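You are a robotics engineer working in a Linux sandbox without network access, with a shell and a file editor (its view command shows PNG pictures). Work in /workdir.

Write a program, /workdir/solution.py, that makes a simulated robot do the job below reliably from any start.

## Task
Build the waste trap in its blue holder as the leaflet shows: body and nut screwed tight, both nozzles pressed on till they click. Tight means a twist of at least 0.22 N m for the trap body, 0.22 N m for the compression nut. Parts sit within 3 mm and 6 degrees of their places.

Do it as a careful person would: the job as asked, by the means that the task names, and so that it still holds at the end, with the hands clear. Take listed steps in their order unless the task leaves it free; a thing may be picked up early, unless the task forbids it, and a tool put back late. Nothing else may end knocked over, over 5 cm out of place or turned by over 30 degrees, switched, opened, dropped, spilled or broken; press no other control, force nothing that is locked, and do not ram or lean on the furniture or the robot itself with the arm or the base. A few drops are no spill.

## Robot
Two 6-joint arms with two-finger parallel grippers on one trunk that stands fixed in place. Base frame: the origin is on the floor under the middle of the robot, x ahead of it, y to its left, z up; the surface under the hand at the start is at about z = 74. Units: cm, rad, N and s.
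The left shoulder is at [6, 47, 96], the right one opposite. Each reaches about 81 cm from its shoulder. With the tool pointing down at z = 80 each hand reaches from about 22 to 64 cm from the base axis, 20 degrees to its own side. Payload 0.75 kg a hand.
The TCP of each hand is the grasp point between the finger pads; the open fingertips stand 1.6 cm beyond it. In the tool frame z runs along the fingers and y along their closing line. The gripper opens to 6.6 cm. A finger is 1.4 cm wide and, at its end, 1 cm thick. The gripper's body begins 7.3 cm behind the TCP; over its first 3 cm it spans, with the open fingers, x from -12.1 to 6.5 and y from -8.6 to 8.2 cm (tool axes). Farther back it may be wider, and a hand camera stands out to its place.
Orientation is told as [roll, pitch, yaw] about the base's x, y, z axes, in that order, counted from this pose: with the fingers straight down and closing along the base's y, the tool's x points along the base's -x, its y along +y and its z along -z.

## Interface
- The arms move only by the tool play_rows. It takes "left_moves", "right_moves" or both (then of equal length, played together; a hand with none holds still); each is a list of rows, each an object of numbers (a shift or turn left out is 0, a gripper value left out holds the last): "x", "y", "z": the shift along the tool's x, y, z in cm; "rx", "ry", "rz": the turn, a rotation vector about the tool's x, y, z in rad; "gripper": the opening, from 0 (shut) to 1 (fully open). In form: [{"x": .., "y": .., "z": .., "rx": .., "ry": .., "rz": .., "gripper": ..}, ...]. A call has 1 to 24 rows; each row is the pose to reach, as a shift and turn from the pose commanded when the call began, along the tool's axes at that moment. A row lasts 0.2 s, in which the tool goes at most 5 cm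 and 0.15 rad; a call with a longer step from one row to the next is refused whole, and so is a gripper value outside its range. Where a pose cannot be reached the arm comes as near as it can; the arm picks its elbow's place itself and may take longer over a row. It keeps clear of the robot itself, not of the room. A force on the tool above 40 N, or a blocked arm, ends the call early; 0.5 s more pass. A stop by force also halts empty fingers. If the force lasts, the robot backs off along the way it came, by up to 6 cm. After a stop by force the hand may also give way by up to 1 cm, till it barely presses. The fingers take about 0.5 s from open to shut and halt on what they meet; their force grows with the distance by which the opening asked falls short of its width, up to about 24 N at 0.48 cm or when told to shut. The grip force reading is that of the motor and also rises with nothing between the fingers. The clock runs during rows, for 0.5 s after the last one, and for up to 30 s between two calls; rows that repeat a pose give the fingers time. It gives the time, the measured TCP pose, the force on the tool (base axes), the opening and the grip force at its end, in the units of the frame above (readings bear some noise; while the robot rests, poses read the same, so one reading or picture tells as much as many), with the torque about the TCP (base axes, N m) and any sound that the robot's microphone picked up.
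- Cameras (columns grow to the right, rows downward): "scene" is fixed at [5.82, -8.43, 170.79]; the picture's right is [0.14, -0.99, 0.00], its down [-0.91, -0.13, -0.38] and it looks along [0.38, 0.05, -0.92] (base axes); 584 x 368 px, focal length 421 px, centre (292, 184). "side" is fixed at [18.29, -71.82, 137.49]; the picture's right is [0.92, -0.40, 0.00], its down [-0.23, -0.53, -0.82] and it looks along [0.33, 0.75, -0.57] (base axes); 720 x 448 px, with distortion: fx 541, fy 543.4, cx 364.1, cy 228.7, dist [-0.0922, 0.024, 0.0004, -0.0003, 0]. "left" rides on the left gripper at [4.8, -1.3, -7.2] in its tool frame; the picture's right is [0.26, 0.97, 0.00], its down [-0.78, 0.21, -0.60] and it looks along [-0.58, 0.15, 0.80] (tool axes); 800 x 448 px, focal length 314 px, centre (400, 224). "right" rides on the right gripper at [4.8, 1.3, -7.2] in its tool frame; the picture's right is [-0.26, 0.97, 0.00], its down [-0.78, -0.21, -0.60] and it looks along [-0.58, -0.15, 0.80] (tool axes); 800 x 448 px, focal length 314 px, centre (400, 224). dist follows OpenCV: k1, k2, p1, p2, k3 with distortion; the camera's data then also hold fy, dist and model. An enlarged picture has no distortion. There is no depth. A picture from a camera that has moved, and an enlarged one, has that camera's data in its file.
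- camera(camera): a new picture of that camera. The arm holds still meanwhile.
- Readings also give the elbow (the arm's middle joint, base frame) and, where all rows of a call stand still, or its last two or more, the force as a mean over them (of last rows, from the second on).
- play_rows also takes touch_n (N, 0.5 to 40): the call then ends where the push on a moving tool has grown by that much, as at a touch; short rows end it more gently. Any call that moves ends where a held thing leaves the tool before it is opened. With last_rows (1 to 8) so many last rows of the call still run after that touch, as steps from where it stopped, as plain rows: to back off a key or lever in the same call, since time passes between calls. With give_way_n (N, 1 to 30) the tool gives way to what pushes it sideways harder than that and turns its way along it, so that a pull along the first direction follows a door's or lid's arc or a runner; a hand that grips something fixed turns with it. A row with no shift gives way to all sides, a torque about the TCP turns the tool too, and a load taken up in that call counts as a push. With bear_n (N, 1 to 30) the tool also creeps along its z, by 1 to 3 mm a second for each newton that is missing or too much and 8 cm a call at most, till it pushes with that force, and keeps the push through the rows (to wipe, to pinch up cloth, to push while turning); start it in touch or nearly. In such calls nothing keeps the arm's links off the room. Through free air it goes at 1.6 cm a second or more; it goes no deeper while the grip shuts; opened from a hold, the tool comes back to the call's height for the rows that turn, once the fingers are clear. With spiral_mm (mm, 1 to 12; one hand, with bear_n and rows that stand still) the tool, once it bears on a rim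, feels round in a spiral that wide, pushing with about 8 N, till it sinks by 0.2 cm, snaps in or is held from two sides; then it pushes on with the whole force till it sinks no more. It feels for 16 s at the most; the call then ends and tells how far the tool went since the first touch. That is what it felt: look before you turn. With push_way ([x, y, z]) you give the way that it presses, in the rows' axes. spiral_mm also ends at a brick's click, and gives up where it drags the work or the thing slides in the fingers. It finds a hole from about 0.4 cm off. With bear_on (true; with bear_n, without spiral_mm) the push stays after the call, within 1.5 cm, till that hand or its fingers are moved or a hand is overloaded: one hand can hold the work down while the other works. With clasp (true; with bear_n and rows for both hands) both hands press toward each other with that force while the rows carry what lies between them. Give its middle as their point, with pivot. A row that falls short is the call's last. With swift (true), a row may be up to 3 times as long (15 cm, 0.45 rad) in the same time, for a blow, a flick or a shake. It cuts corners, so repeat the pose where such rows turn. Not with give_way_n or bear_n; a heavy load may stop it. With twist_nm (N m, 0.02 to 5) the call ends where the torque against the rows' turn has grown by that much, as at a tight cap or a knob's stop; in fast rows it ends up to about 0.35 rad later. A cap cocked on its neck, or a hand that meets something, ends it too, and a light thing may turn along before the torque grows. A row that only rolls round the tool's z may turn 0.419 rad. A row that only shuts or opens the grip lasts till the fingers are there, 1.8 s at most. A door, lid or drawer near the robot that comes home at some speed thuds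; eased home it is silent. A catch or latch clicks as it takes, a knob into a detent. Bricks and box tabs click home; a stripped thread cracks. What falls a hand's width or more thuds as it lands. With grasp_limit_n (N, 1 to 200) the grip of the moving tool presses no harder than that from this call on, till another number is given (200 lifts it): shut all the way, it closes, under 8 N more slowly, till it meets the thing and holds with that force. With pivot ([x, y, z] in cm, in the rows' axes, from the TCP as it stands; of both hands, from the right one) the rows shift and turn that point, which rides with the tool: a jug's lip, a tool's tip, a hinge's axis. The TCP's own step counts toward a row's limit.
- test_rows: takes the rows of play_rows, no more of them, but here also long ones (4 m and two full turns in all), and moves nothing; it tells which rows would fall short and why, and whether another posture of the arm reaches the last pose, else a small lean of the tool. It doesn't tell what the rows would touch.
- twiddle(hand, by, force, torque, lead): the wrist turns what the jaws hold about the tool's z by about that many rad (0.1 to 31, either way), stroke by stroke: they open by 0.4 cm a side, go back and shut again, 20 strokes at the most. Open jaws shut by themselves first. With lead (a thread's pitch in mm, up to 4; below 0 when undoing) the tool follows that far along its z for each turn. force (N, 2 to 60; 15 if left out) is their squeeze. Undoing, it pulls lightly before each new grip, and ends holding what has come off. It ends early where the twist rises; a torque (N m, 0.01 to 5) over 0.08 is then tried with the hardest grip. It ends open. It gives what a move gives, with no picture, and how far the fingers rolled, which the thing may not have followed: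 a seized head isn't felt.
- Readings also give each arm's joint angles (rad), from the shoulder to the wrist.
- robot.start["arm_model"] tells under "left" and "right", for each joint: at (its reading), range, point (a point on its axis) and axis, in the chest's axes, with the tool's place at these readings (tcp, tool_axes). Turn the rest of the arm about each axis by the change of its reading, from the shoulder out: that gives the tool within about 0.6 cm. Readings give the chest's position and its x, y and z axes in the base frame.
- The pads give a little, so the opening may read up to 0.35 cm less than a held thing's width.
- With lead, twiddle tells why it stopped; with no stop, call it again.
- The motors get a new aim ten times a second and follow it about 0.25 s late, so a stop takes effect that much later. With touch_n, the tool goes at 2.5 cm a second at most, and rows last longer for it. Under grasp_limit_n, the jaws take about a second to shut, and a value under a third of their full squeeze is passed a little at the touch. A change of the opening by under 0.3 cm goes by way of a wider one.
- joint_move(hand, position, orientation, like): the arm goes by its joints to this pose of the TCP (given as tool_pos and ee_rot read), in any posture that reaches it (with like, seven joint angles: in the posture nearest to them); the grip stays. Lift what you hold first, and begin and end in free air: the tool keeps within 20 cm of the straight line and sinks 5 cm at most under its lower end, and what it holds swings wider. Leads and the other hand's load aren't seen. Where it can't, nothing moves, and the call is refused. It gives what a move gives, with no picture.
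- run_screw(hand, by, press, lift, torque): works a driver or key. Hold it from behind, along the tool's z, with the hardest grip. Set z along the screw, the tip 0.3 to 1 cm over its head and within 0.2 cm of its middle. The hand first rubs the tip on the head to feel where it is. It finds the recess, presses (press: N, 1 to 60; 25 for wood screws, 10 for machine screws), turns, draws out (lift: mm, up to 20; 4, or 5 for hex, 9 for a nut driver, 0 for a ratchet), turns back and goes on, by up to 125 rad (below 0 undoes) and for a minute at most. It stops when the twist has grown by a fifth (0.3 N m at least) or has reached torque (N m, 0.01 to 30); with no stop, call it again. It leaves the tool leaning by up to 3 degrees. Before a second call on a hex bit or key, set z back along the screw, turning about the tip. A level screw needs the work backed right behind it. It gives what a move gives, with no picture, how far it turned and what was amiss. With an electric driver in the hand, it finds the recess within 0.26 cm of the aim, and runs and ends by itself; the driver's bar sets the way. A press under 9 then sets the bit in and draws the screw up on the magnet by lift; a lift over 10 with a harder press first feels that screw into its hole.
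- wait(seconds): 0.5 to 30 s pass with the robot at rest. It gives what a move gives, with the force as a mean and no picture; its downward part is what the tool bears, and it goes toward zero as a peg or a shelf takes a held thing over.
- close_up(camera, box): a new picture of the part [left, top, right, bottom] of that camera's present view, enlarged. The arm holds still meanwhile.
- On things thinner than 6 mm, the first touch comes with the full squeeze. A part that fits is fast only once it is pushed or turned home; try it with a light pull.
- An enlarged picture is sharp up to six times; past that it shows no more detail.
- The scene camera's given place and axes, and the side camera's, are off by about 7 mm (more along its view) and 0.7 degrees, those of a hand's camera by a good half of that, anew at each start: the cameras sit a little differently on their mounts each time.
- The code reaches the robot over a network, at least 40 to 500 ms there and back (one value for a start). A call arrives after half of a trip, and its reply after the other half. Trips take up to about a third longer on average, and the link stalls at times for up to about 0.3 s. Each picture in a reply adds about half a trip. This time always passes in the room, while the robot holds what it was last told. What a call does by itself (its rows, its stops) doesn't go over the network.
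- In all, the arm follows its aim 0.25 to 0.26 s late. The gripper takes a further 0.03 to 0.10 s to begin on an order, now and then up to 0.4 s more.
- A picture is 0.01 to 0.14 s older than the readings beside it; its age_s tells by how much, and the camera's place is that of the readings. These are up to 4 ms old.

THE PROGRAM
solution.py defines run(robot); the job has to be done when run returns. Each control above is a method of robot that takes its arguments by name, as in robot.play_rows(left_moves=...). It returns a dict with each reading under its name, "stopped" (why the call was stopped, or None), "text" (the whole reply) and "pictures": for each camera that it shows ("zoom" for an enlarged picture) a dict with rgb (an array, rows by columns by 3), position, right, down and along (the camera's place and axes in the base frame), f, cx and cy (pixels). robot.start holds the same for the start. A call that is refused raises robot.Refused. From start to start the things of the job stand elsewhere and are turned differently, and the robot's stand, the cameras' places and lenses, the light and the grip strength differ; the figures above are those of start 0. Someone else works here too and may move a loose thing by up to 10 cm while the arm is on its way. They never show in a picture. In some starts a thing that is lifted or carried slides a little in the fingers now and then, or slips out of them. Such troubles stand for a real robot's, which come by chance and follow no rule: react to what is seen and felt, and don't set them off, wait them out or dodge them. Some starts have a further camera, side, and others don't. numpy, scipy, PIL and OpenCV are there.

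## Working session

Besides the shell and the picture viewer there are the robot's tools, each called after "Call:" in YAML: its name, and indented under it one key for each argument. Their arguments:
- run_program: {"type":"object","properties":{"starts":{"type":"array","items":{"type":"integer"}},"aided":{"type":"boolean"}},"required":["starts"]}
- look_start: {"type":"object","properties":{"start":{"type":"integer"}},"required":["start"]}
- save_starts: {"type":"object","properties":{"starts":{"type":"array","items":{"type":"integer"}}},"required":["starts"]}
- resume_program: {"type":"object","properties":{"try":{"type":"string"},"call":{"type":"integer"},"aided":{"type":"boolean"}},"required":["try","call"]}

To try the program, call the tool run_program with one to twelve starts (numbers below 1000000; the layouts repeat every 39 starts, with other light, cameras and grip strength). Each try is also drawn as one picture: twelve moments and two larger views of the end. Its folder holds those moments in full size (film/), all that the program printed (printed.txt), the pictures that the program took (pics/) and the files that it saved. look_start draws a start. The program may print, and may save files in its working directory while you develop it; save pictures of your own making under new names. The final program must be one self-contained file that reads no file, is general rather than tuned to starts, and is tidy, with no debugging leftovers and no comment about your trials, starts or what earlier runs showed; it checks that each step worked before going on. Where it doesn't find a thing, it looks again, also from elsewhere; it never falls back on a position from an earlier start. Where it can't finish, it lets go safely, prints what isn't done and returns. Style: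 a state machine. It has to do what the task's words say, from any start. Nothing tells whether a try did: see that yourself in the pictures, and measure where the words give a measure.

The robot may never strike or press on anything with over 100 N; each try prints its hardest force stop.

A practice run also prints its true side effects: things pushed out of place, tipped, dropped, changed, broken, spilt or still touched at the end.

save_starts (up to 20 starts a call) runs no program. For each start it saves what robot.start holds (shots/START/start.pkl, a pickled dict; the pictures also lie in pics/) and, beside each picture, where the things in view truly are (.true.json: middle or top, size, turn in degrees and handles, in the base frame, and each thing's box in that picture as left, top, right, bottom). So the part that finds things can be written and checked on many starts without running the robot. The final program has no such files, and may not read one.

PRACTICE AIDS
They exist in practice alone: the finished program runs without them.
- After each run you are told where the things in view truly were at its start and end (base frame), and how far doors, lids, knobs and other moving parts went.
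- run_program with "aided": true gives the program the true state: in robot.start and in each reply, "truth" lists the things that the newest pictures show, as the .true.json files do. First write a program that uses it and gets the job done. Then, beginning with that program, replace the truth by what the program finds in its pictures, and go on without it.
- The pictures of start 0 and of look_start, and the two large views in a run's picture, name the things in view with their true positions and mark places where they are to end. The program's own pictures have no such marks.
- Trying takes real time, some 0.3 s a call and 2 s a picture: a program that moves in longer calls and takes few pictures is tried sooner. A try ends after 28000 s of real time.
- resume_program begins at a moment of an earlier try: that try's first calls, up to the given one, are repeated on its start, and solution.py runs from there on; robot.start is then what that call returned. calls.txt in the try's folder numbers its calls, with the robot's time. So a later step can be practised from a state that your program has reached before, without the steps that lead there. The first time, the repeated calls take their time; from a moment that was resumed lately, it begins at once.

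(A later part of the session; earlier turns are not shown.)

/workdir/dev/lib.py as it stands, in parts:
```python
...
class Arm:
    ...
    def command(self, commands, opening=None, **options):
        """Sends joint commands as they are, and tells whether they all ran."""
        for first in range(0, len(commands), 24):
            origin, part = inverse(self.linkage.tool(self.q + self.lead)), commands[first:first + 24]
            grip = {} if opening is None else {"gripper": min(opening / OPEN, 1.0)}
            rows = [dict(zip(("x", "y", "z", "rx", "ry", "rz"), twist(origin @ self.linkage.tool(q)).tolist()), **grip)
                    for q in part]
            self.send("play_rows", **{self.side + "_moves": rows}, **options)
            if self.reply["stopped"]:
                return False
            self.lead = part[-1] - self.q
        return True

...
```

View /workdir/runs/039_start317/film.png

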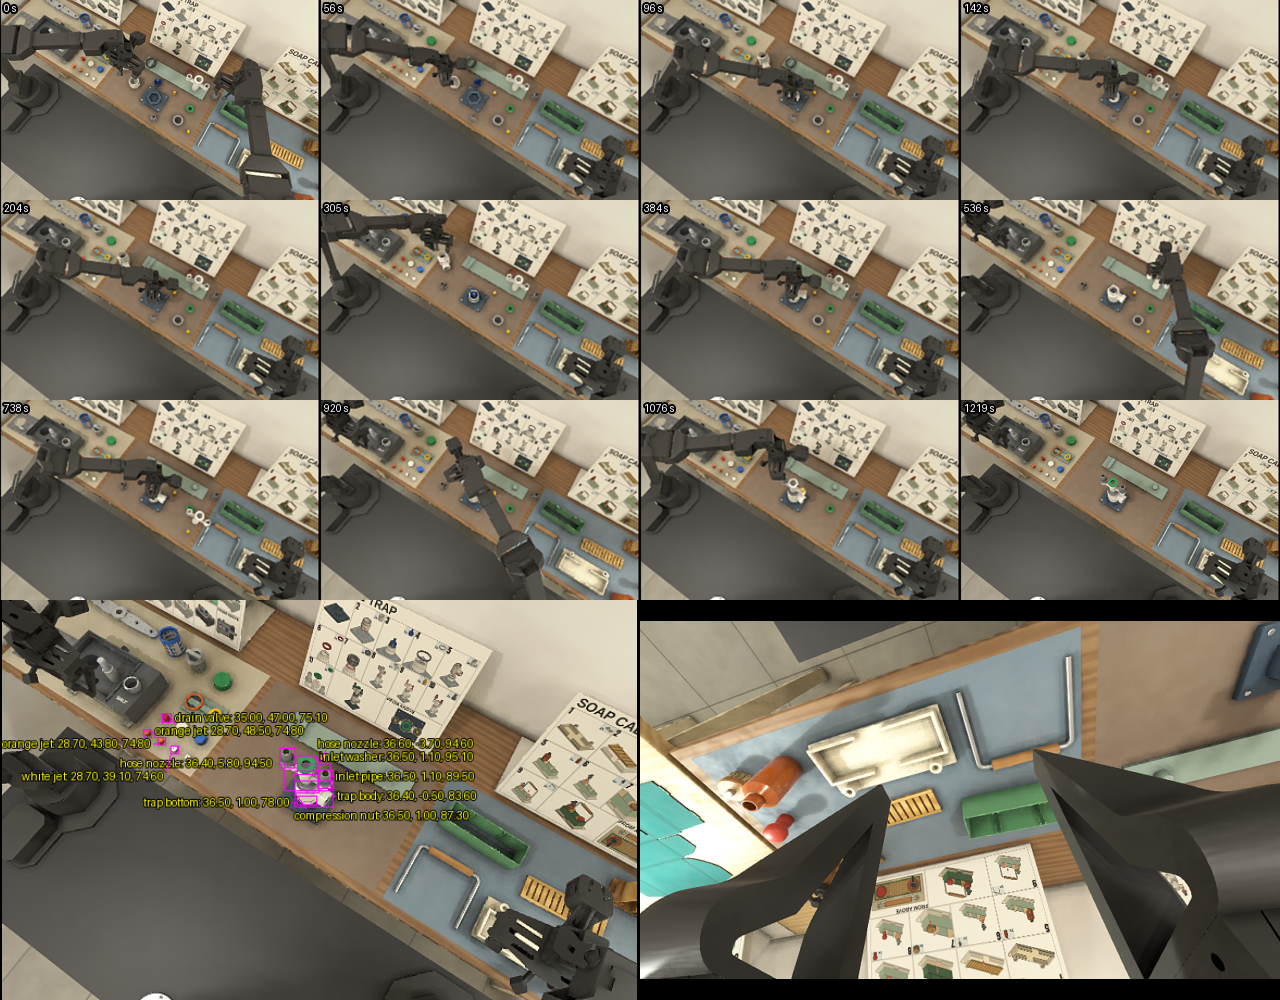

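Call:
run_program:
  starts: [322,323,324,325,326,327,328,329,330,331,332,333]

```text
start 322: the program ran to its end; ended at 1036 s after 481 calls; force stops 0; side effects: none; picture: runs/040_start322/film.png
truly, at the start (base frame, cm): trap bottom middle [40.6, 20.9, 76.8], turned -101.0 degrees; crumb catcher middle [31.9, 18.4, 76.5], turned 143.0 degrees; large seal middle [58.5, 21.0, 75.8], turned -90.0 degrees; cone washer middle [60.8, 11.8, 75.2], turned 59.0 degrees; inlet pipe middle [57.5, -3.3, 80.5], turned -32.0 degrees; check valve middle [49.8, 5.6, 75.4], turned -70.0 degrees; check valve middle [33.8, -17.9, 75.4], turned -66.0 degrees; inlet washer middle [42.2, -5.3, 74.6], turned -147.0 degrees; trap body middle [51.9, 32.1, 77.9], turned -97.0 degrees; compression nut middle [31.9, -3.7, 75.1], turned 124.0 degrees; hose nozzle middle [40.1, -18.7, 76.2], turned 68.0 degrees; hose nozzle middle [44.0, -13.1, 76.2], turned -165.0 degrees; white jet middle [33.7, 39.4, 74.6], turned -90.0 degrees; cloth rail middle [39.9, -32.7, 74.7], turned -90.0 degrees; hub nut middle [40.0, 40.0, 74.9], turned -90.0 degrees; parts board middle [58.5, 6.0, 75.5], turned -90.0 degrees
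truly, at the end (base frame, cm): trap bottom middle [41.5, 6.0, 78.0], turned -90.0 degrees; crumb catcher middle [41.6, 6.1, 79.8], turned 146.0 degrees; large seal middle [41.6, 6.1, 79.5], turned -124.0 degrees; cone washer middle [41.5, 6.1, 87.6], turned 57.0 degrees; inlet pipe middle [41.5, 6.1, 89.5], turned -91.0 degrees; check valve middle [41.4, 1.3, 93.1], turned 51.0 degrees; check valve middle [41.6, 10.9, 93.1], turned -23.0 degrees; inlet washer middle [41.5, 6.1, 95.1], turned -119.0 degrees; trap body middle [41.5, 4.5, 83.6], turned -89.0 degrees; compression nut middle [41.5, 6.0, 87.3], turned -4.0 degrees; hose nozzle middle [41.4, 1.3, 94.6], turned 52.0 degrees; hose nozzle middle [41.6, 10.8, 94.6], turned 148.0 degrees; white jet middle [33.7, 44.1, 74.6], turned -90.0 degrees; orange jet middle [33.7, 48.8, 74.8], turned -90.0 degrees; white jet middle [33.7, 39.4, 74.6], turned -90.0 degrees; pump cover middle [40.0, 46.3, 74.8], turned -90.0 degrees
The trap is built.

start 323: the program ran to its end; ended at 1139 s after 551 calls; force stops 0; side effects: none; picture: runs/040_start323/film.png
truly, at the start (base frame, cm): trap bottom middle [55.9, 22.9, 76.8], turned -1.0 degrees; crumb catcher middle [37.7, 17.3, 76.5], turned 11.0 degrees; large seal middle [57.9, 10.4, 75.8], turned -89.0 degrees; cone washer middle [49.1, 2.7, 74.4], turned -69.0 degrees; inlet pipe middle [58.7, -28.2, 76.2], turned 1.0 degrees; check valve middle [33.1, -8.4, 75.4], turned 146.0 degrees; check valve middle [34.5, -25.5, 75.4], turned -169.0 degrees; inlet washer middle [30.2, 5.3, 74.6], turned 71.0 degrees; trap body middle [47.9, 12.6, 77.9], turned 90.0 degrees; compression nut middle [38.2, 9.8, 75.1], turned 70.0 degrees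; hose nozzle middle [41.0, -21.9, 76.2], turned -58.0 degrees; hose nozzle middle [33.2, -20.7, 76.2], turned -95.0 degrees; white jet middle [33.7, 29.4, 74.6], turned -90.0 degrees; hub nut middle [40.0, 30.0, 74.9], turned -90.0 degrees; bearing washer middle [48.0, 30.8, 75.7], turned -90.0 degrees; white jet middle [33.7, 34.1, 74.6], turned -90.0 degrees
truly, at the end (base frame, cm): trap bottom middle [41.5, -4.0, 78.0], turned -31.0 degrees; crumb catcher middle [41.6, -4.0, 79.8], turned -6.0 degrees; large seal middle [41.5, -4.0, 79.5], turned -77.0 degrees; cone washer middle [41.5, -4.0, 87.6], turned -19.0 degrees; inlet pipe middle [41.4, -4.0, 89.5], turned 90.0 degrees; check valve middle [41.4, -8.8, 93.1], turned 46.0 degrees; check valve middle [41.4, 0.9, 93.1], turned -107.0 degrees; inlet washer middle [41.4, -3.9, 95.1], turned 68.0 degrees; trap body middle [41.5, -5.5, 83.6], turned -90.0 degrees; compression nut middle [41.5, -4.0, 87.3], turned -133.0 degrees; hose nozzle middle [41.4, 0.8, 94.6], turned -77.0 degrees; hose nozzle middle [41.5, -8.7, 94.6], turned -86.0 degrees; orange jet middle [33.7, 43.5, 74.8], turned -90.0 degrees; orange jet middle [33.7, 38.8, 74.8], turned -90.0 degrees; white jet middle [33.7, 34.1, 74.6], turned -90.0 degrees; drain valve middle [40.0, 42.0, 75.1], turned -90.0 degrees
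Setback: the cone doesn't go in
The trap is built.

start 324: the program ran to its end; ended at 998 s after 476 calls; force stops 0; side effects: none; picture: runs/040_start324/film.png
truly, at the start (base frame, cm): trap bottom middle [41.5, 20.9, 76.8], turned -30.0 degrees; crumb catcher middle [35.5, 31.0, 76.5], turned 42.0 degrees; large seal middle [60.3, 23.5, 75.8], turned -91.0 degrees; cone washer middle [64.6, 9.4, 75.0], turned -117.0 degrees; inlet pipe middle [60.7, -15.2, 79.7], turned -5.0 degrees; check valve middle [30.7, 4.2, 75.4], turned -130.0 degrees; check valve middle [47.3, -10.2, 75.4], turned 144.0 degrees; inlet washer middle [63.2, -4.9, 75.4], turned 168.0 degrees; trap body middle [51.3, 13.4, 77.9], turned -88.0 degrees; compression nut middle [33.0, -5.3, 75.1], turned -108.0 degrees; hose nozzle middle [51.9, 1.7, 76.2], turned -43.0 degrees; hose nozzle middle [33.3, -12.4, 76.2], turned -155.0 degrees; hub nut middle [40.0, 40.0, 74.9], turned -90.0 degrees; white jet middle [33.7, 39.4, 74.6], turned -90.0 degrees; bearing washer middle [48.0, 40.8, 75.7], turned -90.0 degrees; cloth rail middle [39.9, -32.7, 74.7], turned -90.0 degrees
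truly, at the end (base frame, cm): trap bottom middle [41.5, 6.1, 78.0], turned -30.0 degrees; crumb catcher middle [41.4, 6.1, 79.8], turned 28.0 degrees; large seal middle [41.5, 6.1, 79.5], turned -153.0 degrees; cone washer middle [41.5, 6.1, 87.6], turned -35.0 degrees; inlet pipe middle [41.4, 6.1, 89.5], turned 91.0 degrees; check valve middle [41.4, 10.9, 93.1], turned -93.0 degrees; check valve middle [41.5, 1.3, 93.1], turned 160.0 degrees; inlet washer middle [41.4, 6.1, 95.1], turned -118.0 degrees; trap body middle [41.6, 4.5, 83.6], turned -88.0 degrees; compression nut middle [41.5, 6.1, 87.3], turned 112.0 degrees; hose nozzle middle [41.5, 1.3, 94.5], turned -61.0 degrees; hose nozzle middle [41.4, 10.9, 94.5], turned -156.0 degrees; white jet middle [33.7, 44.1, 74.6], turned -90.0 degrees; orange jet middle [33.7, 48.8, 74.8], turned -90.0 degrees; white jet middle [33.7, 39.4, 74.6], turned -90.0 degrees; orange jet middle [33.7, 53.5, 74.8], turned -90.0 degrees
The trap is built.

start 325: the program ran to its end; ended at 1043 s after 481 calls; force stops 0; side effects: none; picture: runs/040_start325/film.png
truly, at the start (base frame, cm): trap bottom middle [44.9, 37.8, 76.8], turned -85.0 degrees; crumb catcher middle [32.3, 23.8, 76.5], turned 101.0 degrees; large seal middle [53.5, 26.0, 75.8], turned -90.0 degrees; cone washer middle [59.7, 15.4, 74.4], turned 74.0 degrees; inlet pipe middle [50.0, -5.7, 80.5], turned -80.0 degrees; check valve middle [43.4, -6.9, 75.4], turned -103.0 degrees; check valve middle [29.3, -8.0, 75.4], turned -145.0 degrees; inlet washer middle [42.3, 23.0, 74.6], turned 124.0 degrees; trap body middle [32.6, 36.5, 77.9], turned 72.0 degrees; compression nut middle [28.7, -0.1, 75.1], turned -145.0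 degrees; hose nozzle middle [41.3, 0.3, 76.2], turned 104.0 degrees; hose nozzle middle [37.0, -5.3, 76.2], turned -75.0 degrees; parts board middle [53.5, 11.0, 75.5], turned -90.0 degrees; cloth rail middle [34.9, -27.7, 74.7], turned -90.0 degrees; bearing washer middle [43.0, 45.8, 75.7], turned -90.0 degrees; hub nut middle [35.0, 45.0, 74.9], turned -90.0 degrees
truly, at the end (base frame, cm): trap bottom middle [36.5, 11.0, 78.0], turned -90.0 degrees; crumb catcher middle [36.5, 11.0, 79.8], turned 105.0 degrees; large seal middle [36.5, 11.0, 79.5], turned -147.0 degrees; cone washer middle [36.5, 11.0, 87.5], turned 31.0 degrees; inlet pipe middle [36.5, 11.0, 89.5], turned -90.0 degrees; check valve middle [36.5, 6.2, 93.1], turned -95.0 degrees; check valve middle [36.4, 15.8, 93.1], turned -74.0 degrees; inlet washer middle [36.5, 11.0, 95.1], turned 108.0 degrees; trap body middle [36.4, 9.5, 83.6], turned -92.0 degrees; compression nut middle [36.5, 11.0, 87.3], turned -16.0 degrees; hose nozzle middle [36.5, 6.2, 94.5], turned 87.0 degrees; hose nozzle middle [36.4, 15.8, 94.5], turned -50.0 degrees; white jet middle [28.7, 44.4, 74.6], turned -90.0 degrees; white jet middle [28.7, 49.1, 74.6], turned -90.0 degrees; orange jet middle [28.7, 53.8, 74.8], turned -90.0 degrees; drip dish middle [33.5, -50.5, 75.8], turned -90.0 degrees
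The trap is built.

start 326: the program ran to its end; ended at 532 s after 287 calls; force stops 0; side effects: none; picture: runs/040_start326/film.png
truly, at the start (base frame, cm): trap bottom middle [51.1, -5.0, 76.8], turned -46.0 degrees; crumb catcher middle [61.5, 42.4, 76.5], turned 79.0 degrees; large seal middle [63.3, 23.7, 75.8], turned -90.0 degrees; cone washer middle [65.6, -11.0, 75.0], turned 36.0 degrees; inlet pipe middle [57.1, 3.5, 79.7], turned 6.0 degrees; check valve middle [36.6, 17.0, 75.4], turned 41.0 degrees; check valve middle [37.7, 13.2, 75.4], turned 122.0 degrees; inlet washer middle [41.9, 28.2, 74.6], turned -160.0 degrees; trap body middle [52.4, 35.9, 77.9], turned 104.0 degrees; compression nut middle [40.4, -11.9, 75.1], turned -79.0 degrees; hose nozzle middle [55.3, -15.7, 76.2], turned 14.0 degrees; hose nozzle middle [37.0, 3.1, 76.2], turned 145.0 degrees; cloth rail middle [44.9, -27.7, 74.7], turned -90.0 degrees; white jet middle [38.7, 44.4, 74.6], turned -90.0 degrees; parts board middle [63.3, 8.7, 75.5], turned -90.0 degrees
truly, at the end (base frame, cm): trap bottom middle [46.5, 11.0, 78.0], turned 28.0 degrees; crumb catcher middle [46.4, 11.0, 79.8], turned 29.0 degrees; large seal middle [46.4, 11.0, 79.5], turned -122.0 degrees; cone washer middle [65.6, -11.0, 75.0], turned 36.0 degrees; inlet pipe middle [57.1, 3.5, 79.7], turned 6.0 degrees; check valve middle [36.6, 17.0, 75.4], turned 41.0 degrees; check valve middle [37.7, 13.2, 75.4], turned 122.0 degrees; inlet washer middle [41.9, 28.2, 74.6], turned -160.0 degrees; trap body middle [46.5, 9.5, 83.6], turned -90.0 degrees; compression nut middle [40.4, -11.9, 75.1], turned -79.0 degrees; hose nozzle middle [55.3, -15.7, 76.2], turned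 14.0 degrees; hose nozzle middle [37.0, 3.1, 76.2], turned 145.0 degrees; white jet middle [38.7, 44.4, 74.6], turned -90.0 degrees; white jet middle [38.7, 49.1, 74.6], turned -90.0 degrees; orange jet middle [38.7, 53.8, 74.8], turned -90.0 degrees; orange jet middle [38.7, 58.5, 74.8], turned -90.0 degrees
Setback: there is no way to grip the cone
Setback: there is no way to grip the cone
Setback: there is no way to grip the cone
Setback: there is no way to grip the cone
Setback: there is no way to grip the cone
Setback: there is no way to grip the cone
Setback: there is no way to grip the cone
Setback: there is no way to grip the cone
Setback: there is no way to grip the cone
Setback: there is no way to grip the cone
Not done: cone, nut, pipe, valve, valve, nozzle, nozzle, washer

start 327: the program ran to its end; ended at 1260 s after 569 calls; force stops 0; side effects: none; picture: runs/040_start327/film.png
truly, at the start (base frame, cm): trap bottom middle [30.9, 14.1, 76.8], turned 128.0 degrees; crumb catcher middle [27.4, -2.4, 76.5], turned -18.0 degrees; large seal middle [53.5, 16.0, 75.8], turned -90.0 degrees; cone washer middle [52.7, 27.9, 74.4], turned 125.0 degrees; inlet pipe middle [42.0, -14.7, 75.9], turned -72.0 degrees; check valve middle [57.3, -20.7, 75.4], turned 59.0 degrees; check valve middle [46.0, -17.6, 75.4], turned -162.0 degrees; inlet washer middle [44.9, 5.7, 74.6], turned 59.0 degrees; trap body middle [42.1, 18.9, 77.9], turned -79.0 degrees; compression nut middle [28.7, -12.1, 75.1], turned -96.0 degrees; hose nozzle middle [34.2, -11.9, 76.2], turned -107.0 degrees; hose nozzle middle [45.6, -22.6, 76.2], turned 134.0 degrees; hub nut middle [35.0, 35.0, 74.9], turned -90.0 degrees; bearing washer middle [43.0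, 35.8, 75.7], turned -90.0 degrees; white jet middle [28.7, 34.4, 74.6], turned -90.0 degrees; white jet middle [28.7, 39.1, 74.6], turned -90.0 degrees
truly, at the end (base frame, cm): trap bottom middle [36.5, 1.0, 78.0], turned 150.0 degrees; crumb catcher middle [36.7, 1.0, 79.8], turned -5.0 degrees; large seal middle [36.5, 1.0, 79.5], turned -151.0 degrees; cone washer middle [36.6, 1.0, 87.6], turned 107.0 degrees; inlet pipe middle [36.6, 1.0, 89.5], turned 90.0 degrees; check valve middle [36.7, 5.8, 93.1], turned 94.0 degrees; check valve middle [36.6, -3.8, 93.1], turned -165.0 degrees; inlet washer middle [36.5, 1.0, 95.1], turned 32.0 degrees; trap body middle [36.5, -0.6, 83.6], turned -90.0 degrees; compression nut middle [36.5, 1.0, 87.3], turned 107.0 degrees; hose nozzle middle [36.5, -3.8, 94.6], turned -89.0 degrees; hose nozzle middle [36.6, 5.7, 94.6], turned -165.0 degrees; orange jet middle [28.7, 43.8, 74.8], turned -90.0 degrees; orange jet middle [28.7, 48.5, 74.8], turned -90.0 degrees; white jet middle [28.7, 39.1, 74.6], turned -90.0 degrees; drain valve middle [35.0, 47.0, 75.1], turned -90.0 degrees
Setback: the cone doesn't go in
Setback: the cone isn't home yet
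Setback: the cone doesn't go in
Setback: the cone doesn't go in
The trap is built.

start 328: the program ran to its end; ended at 1131 s after 536 calls; force stops 0; side effects: none; picture: runs/040_start328/film.png
truly, at the start (base frame, cm): trap bottom middle [38.2, 16.8, 76.8], turned 179.0 degrees; crumb catcher middle [39.4, 25.9, 76.5], turned 20.0 degrees; large seal middle [59.0, 11.8, 75.8], turned -84.0 degrees; cone washer middle [34.1, 2.2, 74.4], turned 35.0 degrees; inlet pipe middle [57.9, -8.3, 80.5], turned 5.0 degrees; check valve middle [31.6, 11.5, 75.4], turned -2.0 degrees; check valve middle [49.6, -19.5, 75.4], turned -44.0 degrees; inlet washer middle [48.5, 27.0, 74.6], turned 45.0 degrees; trap body middle [49.3, 17.0, 77.9], turned -100.0 degrees; compression nut middle [42.9, -8.7, 75.1], turned 146.0 degrees; hose nozzle middle [51.0, 7.3, 76.2], turned -145.0 degrees; hose nozzle middle [30.7, -13.3, 76.2], turned -140.0 degrees; cloth rail middle [39.9, -37.7, 74.7], turned -90.0 degrees; white jet middle [33.7, 34.4, 74.6], turned -90.0 degrees; hub nut middle [40.0, 35.0, 74.9], turned -90.0 degrees; bearing washer middle [48.0, 35.8, 75.7], turned -90.0 degrees
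truly, at the end (base frame, cm): trap bottom middle [41.5, 1.0, 78.0], turned 150.0 degrees; crumb catcher middle [41.6, 1.1, 79.8], turned 5.0 degrees; large seal middle [41.6, 1.1, 79.5], turned -129.0 degrees; cone washer middle [41.5, 1.1, 87.5], turned -12.0 degrees; inlet pipe middle [41.6, 1.1, 89.5], turned 90.0 degrees; check valve middle [41.6, 5.9, 93.1], turned 24.0 degrees; check valve middle [41.6, -3.7, 93.1], turned -30.0 degrees; inlet washer middle [41.6, 1.1, 95.1], turned 13.0 degrees; trap body middle [41.5, -0.5, 83.6], turned -92.0 degrees; compression nut middle [41.5, 1.0, 87.3], turned -64.0 degrees; hose nozzle middle [41.5, -3.6, 94.6], turned -96.0 degrees; hose nozzle middle [41.5, 5.9, 94.5], turned -122.0 degrees; orange jet middle [33.7, 43.8, 74.8], turned -90.0 degrees; orange jet middle [33.7, 48.5, 74.8], turned -90.0 degrees; white jet middle [33.7, 39.1, 74.6], turned -90.0 degrees; white jet middle [33.7, 34.4, 74.6], turned -90.0 degrees
The trap is built.

start 329: the program ran to its end; ended at 1047 s after 464 calls; force stops 0; side effects: none; picture: runs/040_start329/film.png
truly, at the start (base frame, cm): trap bottom middle [36.0, 21.0, 76.8], turned -162.0 degrees; crumb catcher middle [30.1, 11.5, 76.5], turned -98.0 degrees; large seal middle [58.5, 11.0, 75.8], turned -90.0 degrees; cone washer middle [47.5, 22.3, 74.4], turned -167.0 degrees; inlet pipe middle [61.3, 0.2, 80.5], turned -9.0 degrees; check valve middle [39.6, -23.4, 75.4], turned 87.0 degrees; check valve middle [35.2, -25.7, 75.4], turned -29.0 degrees; inlet washer middle [62.1, 22.1, 74.6], turned 110.0 degrees; trap body middle [40.4, 9.6, 77.9], turned 37.0 degrees; compression nut middle [32.3, -13.5, 75.1], turned 141.0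 degrees; hose nozzle middle [40.2, -14.5, 76.2], turned 66.0 degrees; hose nozzle middle [44.5, -21.1, 76.2], turned 91.0 degrees; white jet middle [33.7, 29.4, 74.6], turned -90.0 degrees; hub nut middle [40.0, 30.0, 74.9], turned -90.0 degrees; white jet middle [33.7, 34.1, 74.6], turned -90.0 degrees; bearing washer middle [48.0, 30.8, 75.7], turned -90.0 degrees
truly, at the end (base frame, cm): trap bottom middle [41.5, -4.0, 78.0], turned -150.0 degrees; crumb catcher middle [41.4, -4.1, 79.8], turned -95.0 degrees; large seal middle [41.5, -4.1, 79.5], turned -104.0 degrees; cone washer middle [41.5, -4.1, 87.6], turned 131.0 degrees; inlet pipe middle [41.5, -4.1, 89.5], turned 90.0 degrees; check valve middle [41.5, -8.9, 93.1], turned 87.0 degrees; check valve middle [41.5, 0.7, 93.1], turned -34.0 degrees; inlet washer middle [41.5, -4.0, 95.1], turned 49.0 degrees; trap body middle [41.6, -5.6, 83.6], turned -89.0 degrees; compression nut middle [41.5, -4.0, 87.3], turned 14.0 degrees; hose nozzle middle [41.5, 0.7, 94.5], turned 157.0 degrees; hose nozzle middle [41.5, -8.8, 94.5], turned 127.0 degrees; orange jet middle [33.7, 43.5, 74.8], turned -90.0 degrees; orange jet middle [33.7, 38.8, 74.8], turned -90.0 degrees; white jet middle [33.7, 34.1, 74.6], turned -90.0 degrees; drain valve middle [40.0, 42.0, 75.1], turned -90.0 degrees
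Setback: the valve doesn't go in
The trap is built.

start 330: the program ran to its end; ended at 1023 s after 496 calls; force stops 0; side effects: none; picture: runs/040_start330/film.png
truly, at the start (base frame, cm): trap bottom middle [30.4, 28.3, 76.8], turned 131.0 degrees; crumb catcher middle [40.1, 30.6, 76.5], turned -155.0 degrees; large seal middle [53.5, 21.0, 75.8], turned -90.0 degrees; cone washer middle [30.2, -8.0, 74.4], turned -29.0 degrees; inlet pipe middle [45.9, -3.8, 79.7], turned -112.0 degrees; check valve middle [34.6, -15.8, 75.4], turned -118.0 degrees; check valve middle [46.6, -18.6, 75.4], turned 67.0 degrees; inlet washer middle [33.9, 18.9, 74.6], turned -156.0 degrees; trap body middle [49.9, 31.5, 77.9], turned 146.0 degrees; compression nut middle [28.8, 3.4, 75.1], turned -10.0 degrees; hose nozzle middle [45.7, 7.0, 76.2], turned 47.0 degrees; hose nozzle middle [37.9, -10.4, 76.2], turned -118.0 degrees; parts board middle [53.5, 6.0, 75.5], turned -90.0 degrees; hub nut middle [35.0, 40.0, 74.9], turned -90.0 degrees; bearing washer middle [43.0, 40.8, 75.7], turned -90.0 degrees; white jet middle [28.7, 39.4, 74.6], turned -90.0 degrees
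truly, at the end (base frame, cm): trap bottom middle [36.5, 6.0, 78.0], turned -150.0 degrees; crumb catcher middle [36.5, 6.1, 79.8], turned -168.0 degrees; large seal middle [36.5, 6.0, 79.5], turned -137.0 degrees; cone washer middle [36.5, 6.0, 87.5], turned -21.0 degrees; inlet pipe middle [36.5, 6.1, 89.5], turned -91.0 degrees; check valve middle [36.5, 10.8, 93.1], turned -105.0 degrees; check valve middle [36.4, 1.3, 93.1], turned 99.0 degrees; inlet washer middle [36.5, 6.1, 95.1], turned -173.0 degrees; trap body middle [36.5, 4.5, 83.6], turned -92.0 degrees; compression nut middle [36.5, 6.0, 87.3], turned 109.0 degrees; hose nozzle middle [36.6, 10.8, 94.5], turned -27.0 degrees; hose nozzle middle [36.4, 1.3, 94.6], turned -103.0 degrees; orange jet middle [28.7, 48.8, 74.8], turned -90.0 degrees; white jet middle [28.7, 44.1, 74.6], turned -90.0 degrees; white jet middle [28.7, 39.4, 74.6], turned -90.0 degrees; orange jet middle [28.7, 53.5, 74.8], turned -90.0 degrees
Setback: the cone isn't home yet
The trap is built.

start 331: the program ran to its end; ended at 1052 s after 492 calls; force stops 0; side effects: none; picture: runs/040_start331/film.png
truly, at the start (base frame, cm): trap bottom middle [33.3, 7.0, 76.8], turned -96.0 degrees; crumb catcher middle [34.3, 16.9, 76.5], turned -114.0 degrees; large seal middle [61.7, 12.1, 75.8], turned -89.0 degrees; cone washer middle [37.2, -14.1, 74.4], turned 104.0 degrees; inlet pipe middle [49.1, -18.3, 79.7], turned -178.0 degrees; check valve middle [40.5, 15.2, 75.4], turned 29.0 degrees; check valve middle [31.9, -8.7, 75.4], turned -96.0 degrees; inlet washer middle [47.8, -5.1, 74.8], turned 146.0 degrees; trap body middle [49.4, 14.5, 77.9], turned -97.0 degrees; compression nut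 middle [33.9, -22.9, 75.1], turned 18.0 degrees; hose nozzle middle [50.1, 2.2, 76.2], turned -56.0 degrees; hose nozzle middle [51.1, -26.1, 76.2], turned -90.0 degrees; parts board middle [62.1, -2.9, 75.5], turned -89.0 degrees; white jet middle [33.7, 34.4, 74.6], turned -90.0 degrees; cloth rail middle [39.9, -37.7, 74.7], turned -90.0 degrees; hub nut middle [40.0, 35.0, 74.9], turned -90.0 degrees
truly, at the end (base frame, cm): trap bottom middle [41.5, 1.1, 78.0], turned -90.0 degrees; crumb catcher middle [41.4, 1.0, 79.8], turned -112.0 degrees; large seal middle [41.5, 1.0, 79.5], turned -104.0 degrees; cone washer middle [41.5, 1.1, 87.6], turned -138.0 degrees; inlet pipe middle [41.5, 1.1, 89.5], turned -89.0 degrees; check valve middle [41.6, -3.7, 93.1], turned -4.0 degrees; check valve middle [41.4, 5.9, 93.1], turned -111.0 degrees; inlet washer middle [41.5, 1.1, 95.1], turned 101.0 degrees; trap body middle [41.5, -0.5, 83.6], turned -89.0 degrees; compression nut middle [41.5, 1.1, 87.3], turned -139.0 degrees; hose nozzle middle [41.5, -3.7, 94.5], turned -26.0 degrees; hose nozzle middle [41.4, 5.9, 94.6], turned -12.0 degrees; orange jet middle [33.7, 43.8, 74.8], turned -90.0 degrees; orange jet middle [33.7, 48.5, 74.8], turned -90.0 degrees; white jet middle [33.7, 39.1, 74.6], turned -90.0 degrees; white jet middle [33.7, 34.4, 74.6], turned -90.0 degrees
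Setback: the valve doesn't go in
The trap is built.

start 332: the program ran to its end; ended at 1119 s after 483 calls; force stops 0; side effects: none; picture: runs/040_start332/film.png
truly, at the start (base frame, cm): trap bottom middle [44.6, -16.9, 76.8], turned -159.0 degrees; crumb catcher middle [33.4, 17.3, 76.5], turned 118.0 degrees; large seal middle [53.5, 6.1, 75.8], turned -90.0 degrees; cone washer middle [60.6, -5.2, 74.4], turned -179.0 degrees; inlet pipe middle [58.7, -33.5, 75.9], turned 19.0 degrees; check valve middle [42.2, -32.5, 75.4], turned 1.0 degrees; check valve middle [29.8, -7.4, 75.4], turned 175.0 degrees; inlet washer middle [50.9, -2.2, 75.4], turned 52.0 degrees; trap body middle [33.4, 1.4, 77.9], turned 114.0 degrees; compression nut middle [35.4, -20.3, 75.1], turned -95.0 degrees; hose nozzle middle [34.9, -31.7, 76.2], turned -98.0 degrees; hose nozzle middle [27.4, -23.2, 76.2], turned -54.0 degrees; hub nut middle [35.0, 25.0, 74.9], turned -90.0 degrees; white jet middle [28.7, 24.4, 74.6], turned -90.0 degrees; bearing washer middle [43.0, 25.8, 75.7], turned -90.0 degrees; cloth rail middle [34.9, -47.7, 74.7], turned -90.0 degrees
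truly, at the end (base frame, cm): trap bottom middle [36.5, -9.0, 78.0], turned -150.0 degrees; crumb catcher middle [36.4, -9.0, 79.8], turned 150.0 degrees; large seal middle [36.5, -8.9, 79.5], turned -108.0 degrees; cone washer middle [36.5, -9.0, 87.5], turned 178.0 degrees; inlet pipe middle [36.5, -9.0, 89.5], turned 89.0 degrees; check valve middle [36.4, -13.8, 93.1], turned -7.0 degrees; check valve middle [36.5, -4.2, 93.1], turned -155.0 degrees; inlet washer middle [36.5, -9.0, 95.1], turned 51.0 degrees; trap body middle [36.5, -10.5, 83.6], turned -90.0 degrees; compression nut middle [36.5, -9.0, 87.3], turned 16.0 degrees; hose nozzle middle [36.5, -4.3, 94.6], turned -68.0 degrees; hose nozzle middle [36.4, -13.8, 94.5], turned -161.0 degrees; orange jet middle [28.7, 38.5, 74.8], turned -90.0 degrees; orange jet middle [28.7, 33.8, 74.8], turned -90.0 degrees; drain valve middle [35.0, 37.0, 75.1], turned -90.0 degrees; cloth rail middle [34.9, -47.7, 74.7], turned -90.0 degrees
The trap is built.

start 333: the program ran to its end; ended at 1877 s after 723 calls; force stops 0; side effects: tp pipe on the floor; tp nozzle0 on the floor; tp valve1 on the floor; picture: runs/040_start333/film.png
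truly, at the start (base frame, cm): trap bottom middle [32.4, 3.4, 76.8], turned -13.0 degrees; crumb catcher middle [48.1, 9.1, 76.5], turned -108.0 degrees; large seal middle [58.5, 11.0, 75.8], turned -90.0 degrees; cone washer middle [33.1, 11.9, 74.4], turned -113.0 degrees; inlet pipe middle [51.7, -4.4, 79.7], turned -95.0 degrees; check valve middle [67.4, -18.5, 75.4], turned -13.0 degrees; check valve middle [31.9, -11.6, 75.4], turned -167.0 degrees; inlet washer middle [63.1, -4.5, 75.0], turned -174.0 degrees; trap body middle [46.4, 21.6, 77.9], turned 79.0 degrees; compression nut middle [37.6, -19.7, 75.1], turned 5.0 degrees; hose nozzle middle [45.3, -22.8, 76.2], turned -61.0 degrees; hose nozzle middle [66.0, -24.8, 76.2], turned 39.0 degrees; cloth rail middle [39.9, -42.7, 74.7], turned -90.0 degrees; parts board middle [58.5, -4.0, 75.5], turned -90.0 degrees; white jet middle [33.7, 29.4, 74.6], turned -90.0 degrees; hub nut middle [40.0, 30.0, 74.9], turned -90.0 degrees
truly, at the end (base frame, cm): trap bottom middle [41.5, -4.0, 78.0], turned -30.0 degrees; crumb catcher middle [41.6, -4.1, 79.8], turned -117.0 degrees; large seal middle [41.5, -4.0, 79.5], turned -107.0 degrees; cone washer middle [41.5, -4.0, 87.6], turned -129.0 degrees; inlet pipe middle [27.4, -8.1, 1.9], turned 8.0 degrees; check valve middle [50.8, 28.0, 74.8], turned 93.0 degrees; check valve middle [-25.9, 6.2, 0.8], turned 120.0 degrees; inlet washer middle [63.1, -4.5, 75.0], turned -174.0 degrees; trap body middle [41.5, -5.6, 83.6], turned -89.0 degrees; compression nut middle [41.5, -4.0, 87.3], turned -167.0 degrees; hose nozzle middle [33.8, -86.6, 1.4], turned 96.0 degrees; hose nozzle middle [32.0, -7.0, 75.4], turned -104.0 degrees; orange jet middle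 [33.7, 43.5, 74.8], turned -90.0 degrees; orange jet middle [33.7, 38.8, 74.8], turned -90.0 degrees; white jet middle [33.7, 34.1, 74.6], turned -90.0 degrees; drain valve middle [40.0, 42.0, 75.1], turned -90.0 degrees
Setback: the nozzle isn't home yet
Setback: the fingers haven't got the nozzle as they should
Setback: the nozzle isn't at its place
Setback: the nozzle isn't at its place
Setback: the nozzle isn't at its place
Setback: there is no way to grip the nozzle
Setback: there is no way to grip the nozzle
Setback: there is no way to grip the nozzle
Setback: there is no way to grip the nozzle
Setback: there is no way to grip the nozzle
Not done: nozzle, washer
```

View /workdir/runs/040_start333/film.png

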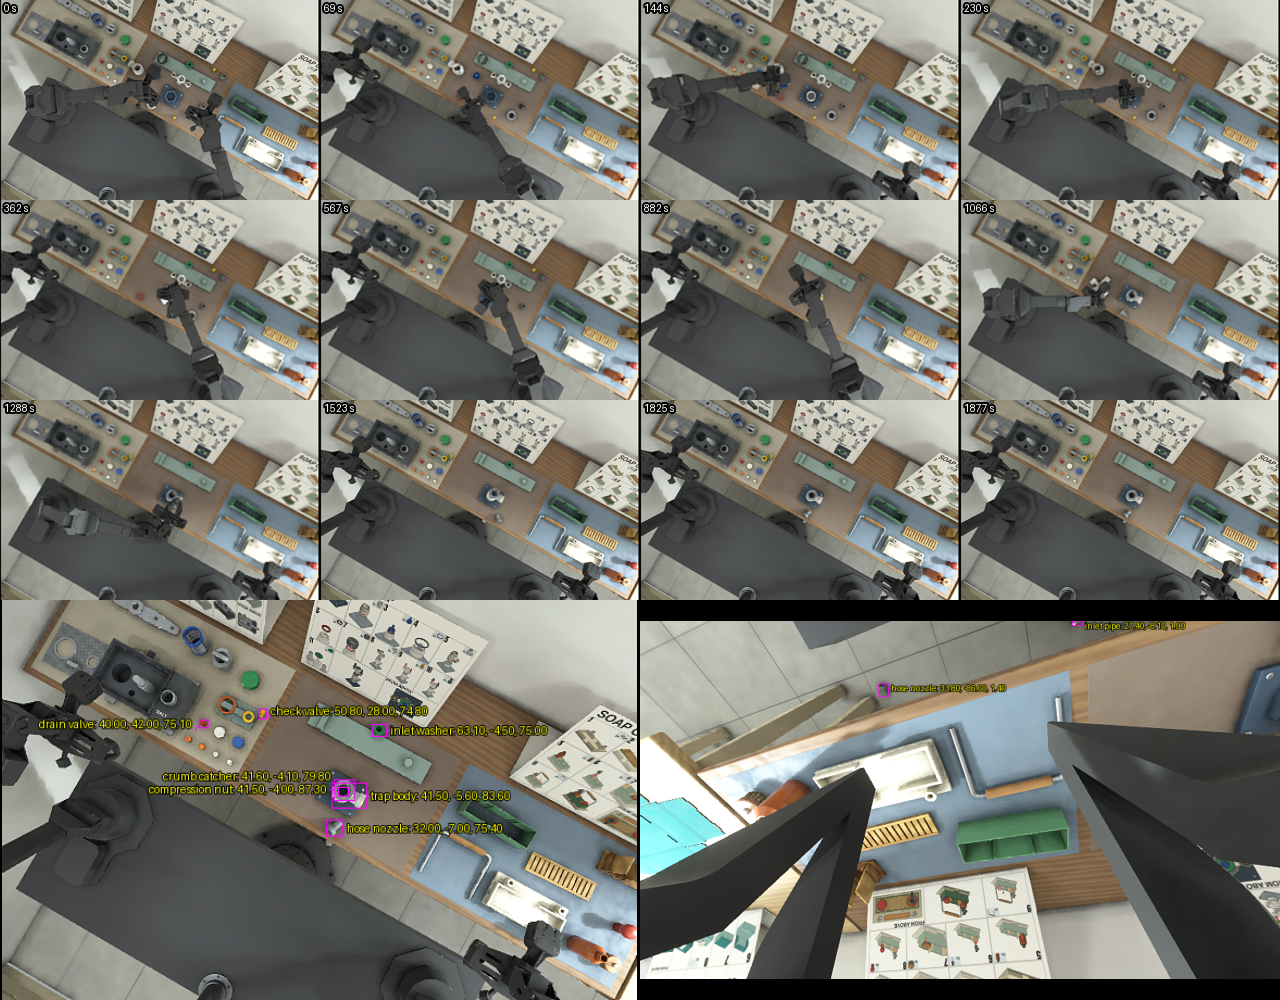

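```bash
cd /workdir; ls runs/040_start333/; ls runs/040_start333/pics | grep png | awk -F_ '$1>430' | tr '\n' ' '; sed -n 470,600p runs/040_start333/calls.txt | tr '\n' ';' | sed 's/play_rows/p/g'; cat dev/mv.py
```

```text
calls.txt
film
film.png
pics
printed.txt
solution.py
432_right.png 453_right.png 455_right.png 457_scene.png 458_zoom.png 459_zoom.png 460_zoom.png 461_zoom.png 463_left.png 465_left.png 470_left.png 473_left.png 479_left.png 481_left.png 484_left.png 488_left.png 490_left.png 498_left.png 501_left.png 503_left.png 508_left.png 510_left.png 517_left.png 520_left.png 522_left.png 530_scene.png 531_zoom.png 532_zoom.png 533_zoom.png 534_zoom.png 536_left.png 538_left.png 542_left.png 545_left.png 548_left.png 566_left.png 572_scene.png 573_zoom.png 574_zoom.png 575_zoom.png 576_zoom.png 578_right.png 581_right.png 583_right.png 587_right.png 589_right.png 597_right.png 600_right.png 602_right.png 606_right.png 609_right.png 611_right.png 633_right.png 638_scene.png 639_zoom.png 640_zoom.png 641_zoom.png 642_zoom.png 644_right.png 646_right.png 648_right.png 654_right.png 657_right.png 665_right.png 669_left.png 671_left.png 677_left.png 679_left.png 686_left.png 689_left.png 691_left.png 699_left.png 702_left.png 704_left.png 729_left.png 736_scene.png 737_zoom.png 738_zoom.png 739_zoom.png 740_zoom.png 742_right.png 747_scene.png 748_zoom.png 749_zoom.png 750_zoom.png 751_zoom.png 756_scene.png 757_zoom.png 758_zoom.png 759_zoom.png 760_zoom.png 765_scene.png 766_zoom.png 767_zoom.png 768_zoom.png 769_zoom.png 774_scene.png 775_zoom.png 776_zoom.png 777_zoom.png 778_zoom.png 470 1207.4 s p;471 1209.1 s p;472 1210.3 s p;473 1211.5 s p;474 1213.9 s p;475 1216.0 s p;476 1221.2 s p;477 1221.6 s camera;478 1222.1 s close_up;479 1222.5 s close_up;480 1223.0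 s close_up;481 1223.5 s close_up;482 1258.8 s p;483 1259.1 s camera;484 1262.3 s p;485 1262.6 s camera;486 1266.0 s p;487 1267.2 s p;488 1269.4 s p;489 1269.7 s camera;490 1277.9 s p;491 1281.9 s p;492 1282.3 s camera;493 1288.2 s p;494 1288.5 s camera;495 1292.1 s p;496 1293.6 s p;497 1295.0 s p;498 1296.4 s p;499 1297.8 s p;500 1299.2 s p;501 1300.7 s p;502 1302.1 s p;503 1303.5 s p;504 1304.9 s p;505 1306.3 s p;506 1307.8 s p;507 1309.2 s p;508 1310.2 s p;509 1312.3 s p;510 1315.1 s p;511 1316.3 s p;512 1316.6 s camera;513 1320.1 s p;514 1322.5 s p;515 1323.6 s p;516 1329.5 s p;517 1332.8 s p;518 1333.1 s camera;519 1333.6 s close_up;520 1334.0 s close_up;521 1334.5 s close_up;522 1335.0 s close_up;523 1345.8 s p;524 1346.1 s camera;525 1374.1 s p;526 1378.5 s p;527 1378.8 s camera;528 1381.7 s p;529 1382.0 s camera;530 1386.0 s p;531 1387.3 s p;532 1389.5 s p;533 1389.8 s camera;534 1395.3 s p;535 1395.6 s camera;536 1398.8 s p;537 1400.2 s p;538 1401.2 s p;539 1402.4 s p;540 1405.2 s p;541 1406.5 s p;542 1406.8 s camera;543 1440.1 s p;544 1444.0 s p;545 1444.3 s camera;546 1448.3 s p;547 1448.6 s camera;548 1452.7 s p;549 1454.0 s p;550 1456.2 s p;551 1456.5 s camera;552 1466.1 s p;553 1470.1 s p;554 1470.4 s camera;555 1475.3 s p;556 1475.6 s camera;557 1479.4 s p;558 1481.0 s p;559 1482.4 s p;560 1483.8 s p;561 1485.3 s p;562 1486.7 s p;563 1488.1 s p;564 1489.5 s p;565 1490.9 s p;566 1492.3 s p;567 1493.8 s p;568 1495.2 s p;569 1496.6 s p;570 1498.0 s p;571 1499.5 s p;572 1500.9 s p;573 1501.9 s p;574 1504.0 s p;575 1506.8 s p;576 1508.0 s p;577 1508.3 s camera;578 1513.3 s p;579 1515.7 s p;580 1516.7 s p;581 1522.6 s p;582 1522.9 s camera;583 1523.5 s close_up;584 1523.9 s close_up;585 1524.4 s close_up;586 1524.8 s close_up;587 1536.2 s p;588 1536.5 s camera;589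 1570.5 s p;590 1570.8 s camera;591 1575.4 s p;592 1575.7 s camera;593 1579.7 s p;594 1581.3 s p;595 1582.9 s p;596 1584.1 s p;597 1586.5 s p;598 1586.8 s camera;599 1595.2 s p;600 1596.2 s p;import cv2,numpy as np,sys
a=[cv2.imread('/workdir/runs/%s_start%s/v_%03d.jpg'%(f.split(':')[0],f.split(':')[1],int(f.split(':')[2]))) for f in sys.argv[1:]]
a=[cv2.resize(i,(800,448),interpolation=cv2.INTER_AREA) for i in a]; a+=[0*a[0]]*(len(a)%2)
cv2.imwrite('/tmp/m.png',np.vstack([np.hstack(a[i:i+2]) for i in range(0,len(a),2)]))
```

```bash
cd /workdir; ls runs/040_start333/pics | grep png | awk -F_ '$1>330 && $1<460' | tr '\n' ' '; echo; awk '$1>=345 && $1<=470' runs/040_start333/calls.txt | tr '\n' ';' | sed 's/play_rows/p/g'; cat > dev/pv.py <<'E'
import cv2,numpy as np,sys,glob
run,st=sys.argv[1:3]; a=[]
for n in sys.argv[3:]:
    f=glob.glob(f'/workdir/runs/{run}_start{st}/pics/{int(n):03d}_*.png')[0]; i=cv2.resize(cv2.imread(f),(640,358),interpolation=cv2.INTER_AREA)
    cv2.putText(i,f.split('/')[-1],(5,20),0,.6,(0,255,255),2); a.append(i)
a+=[0*a[0]]*(-len(a)%3)
cv2.imwrite('/tmp/m.png',np.vstack([np.hstack(a[i:i+3]) for i in range(0,len(a),3)]))
E
```

```text
334_right.png 336_right.png 338_right.png 346_right.png 350_right.png 352_right.png 363_right.png 365_right.png 367_right.png 372_right.png 374_right.png 376_right.png 387_right.png 389_right.png 391_right.png 396_right.png 398_right.png 400_right.png 420_right.png 422_right.png 424_right.png 428_right.png 430_right.png 432_right.png 453_right.png 455_right.png 457_scene.png 458_zoom.png 459_zoom.png 
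345 831.9 s camera;346 836.2 s p;347 837.4 s p;348 839.6 s p;349 839.9 s camera;350 846.6 s p;351 846.9 s camera;352 851.3 s p;353 851.6 s camera;354 854.9 s p;355 856.5 s p;356 858.1 s p;357 859.6 s p;358 861.0 s p;359 862.4 s p;360 863.8 s p;361 865.2 s p;362 866.7 s p;363 870.3 s p;364 871.7 s p;365 873.1 s p;366 874.5 s p;367 876.0 s p;368 877.0 s p;369 878.5 s p;370 881.5 s p;371 882.8 s p;372 883.0 s camera;373 889.9 s p;374 890.2 s camera;375 893.3 s p;376 893.6 s camera;377 897.0 s p;378 898.2 s p;379 900.5 s p;380 900.8 s camera;381 906.5 s p;382 906.8 s camera;383 911.8 s p;384 912.1 s camera;385 915.8 s p;386 917.4 s p;387 918.8 s p;388 920.2 s p;389 921.7 s p;390 923.1 s p;391 924.5 s p;392 925.9 s p;393 927.3 s p;394 928.7 s p;395 930.2 s p;396 931.6 s p;397 933.0 s p;398 934.4 s p;399 935.8 s p;400 936.8 s p;401 939.6 s p;402 942.6 s p;403 943.9 s p;404 944.2 s camera;405 951.9 s p;406 952.2 s camera;407 960.1 s p;408 960.4 s camera;409 960.9 s close_up;410 961.4 s close_up;411 961.8 s close_up;412 962.3 s close_up;413 997.5 s p;414 997.8 s camera;415 1001.6 s p;416 1001.9 s camera;417 1005.7 s p;418 1007.4 s p;419 1008.6 s p;420 1010.8 s p;421 1011.1 s camera;422 1017.6 s p;423 1017.9 s camera;424 1021.8 s p;425 1022.9 s p;426 1023.9 s p;427 1025.1 s p;428 1026.4 s p;429 1026.7 s camera;430 1062.2 s p;431 1062.5 s camera;432 1066.3 s p;433 1066.6 s camera;434 1070.8 s p;435 1072.0 s p;436 1074.3 s p;437 1074.6 s camera;438 1080.3 s p;439 1080.6 s camera;440 1083.9 s p;441 1085.5 s p;442 1086.9 s p;443 1087.9 s p;444 1089.6 s p;445 1092.6 s p;446 1094.3 s p;447 1094.6 s camera;448 1129.9 s p;449 1130.2 s camera;450 1134.4 s p;451 1134.7 s camera;452 1138.6 s p;453 1140.2 s p;454 1141.4 s p;455 1143.6 s p;456 1143.9 s camera;457 1149.7 s p;458 1150.0 s camera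;459 1153.8 s p;460 1155.4 s p;461 1156.5 s p;462 1158.5 s p;463 1161.5 s p;464 1163.6 s p;465 1163.9 s camera;466 1199.1 s p;467 1199.4 s camera;468 1203.2 s p;469 1203.5 s camera;470 1207.4 s p;
```

```bash
cd /workdir; python3 dev/pv.py 040 333 428 430 432 453 455 457 463 465 470 473 479 481
```

```text
(no output)
```

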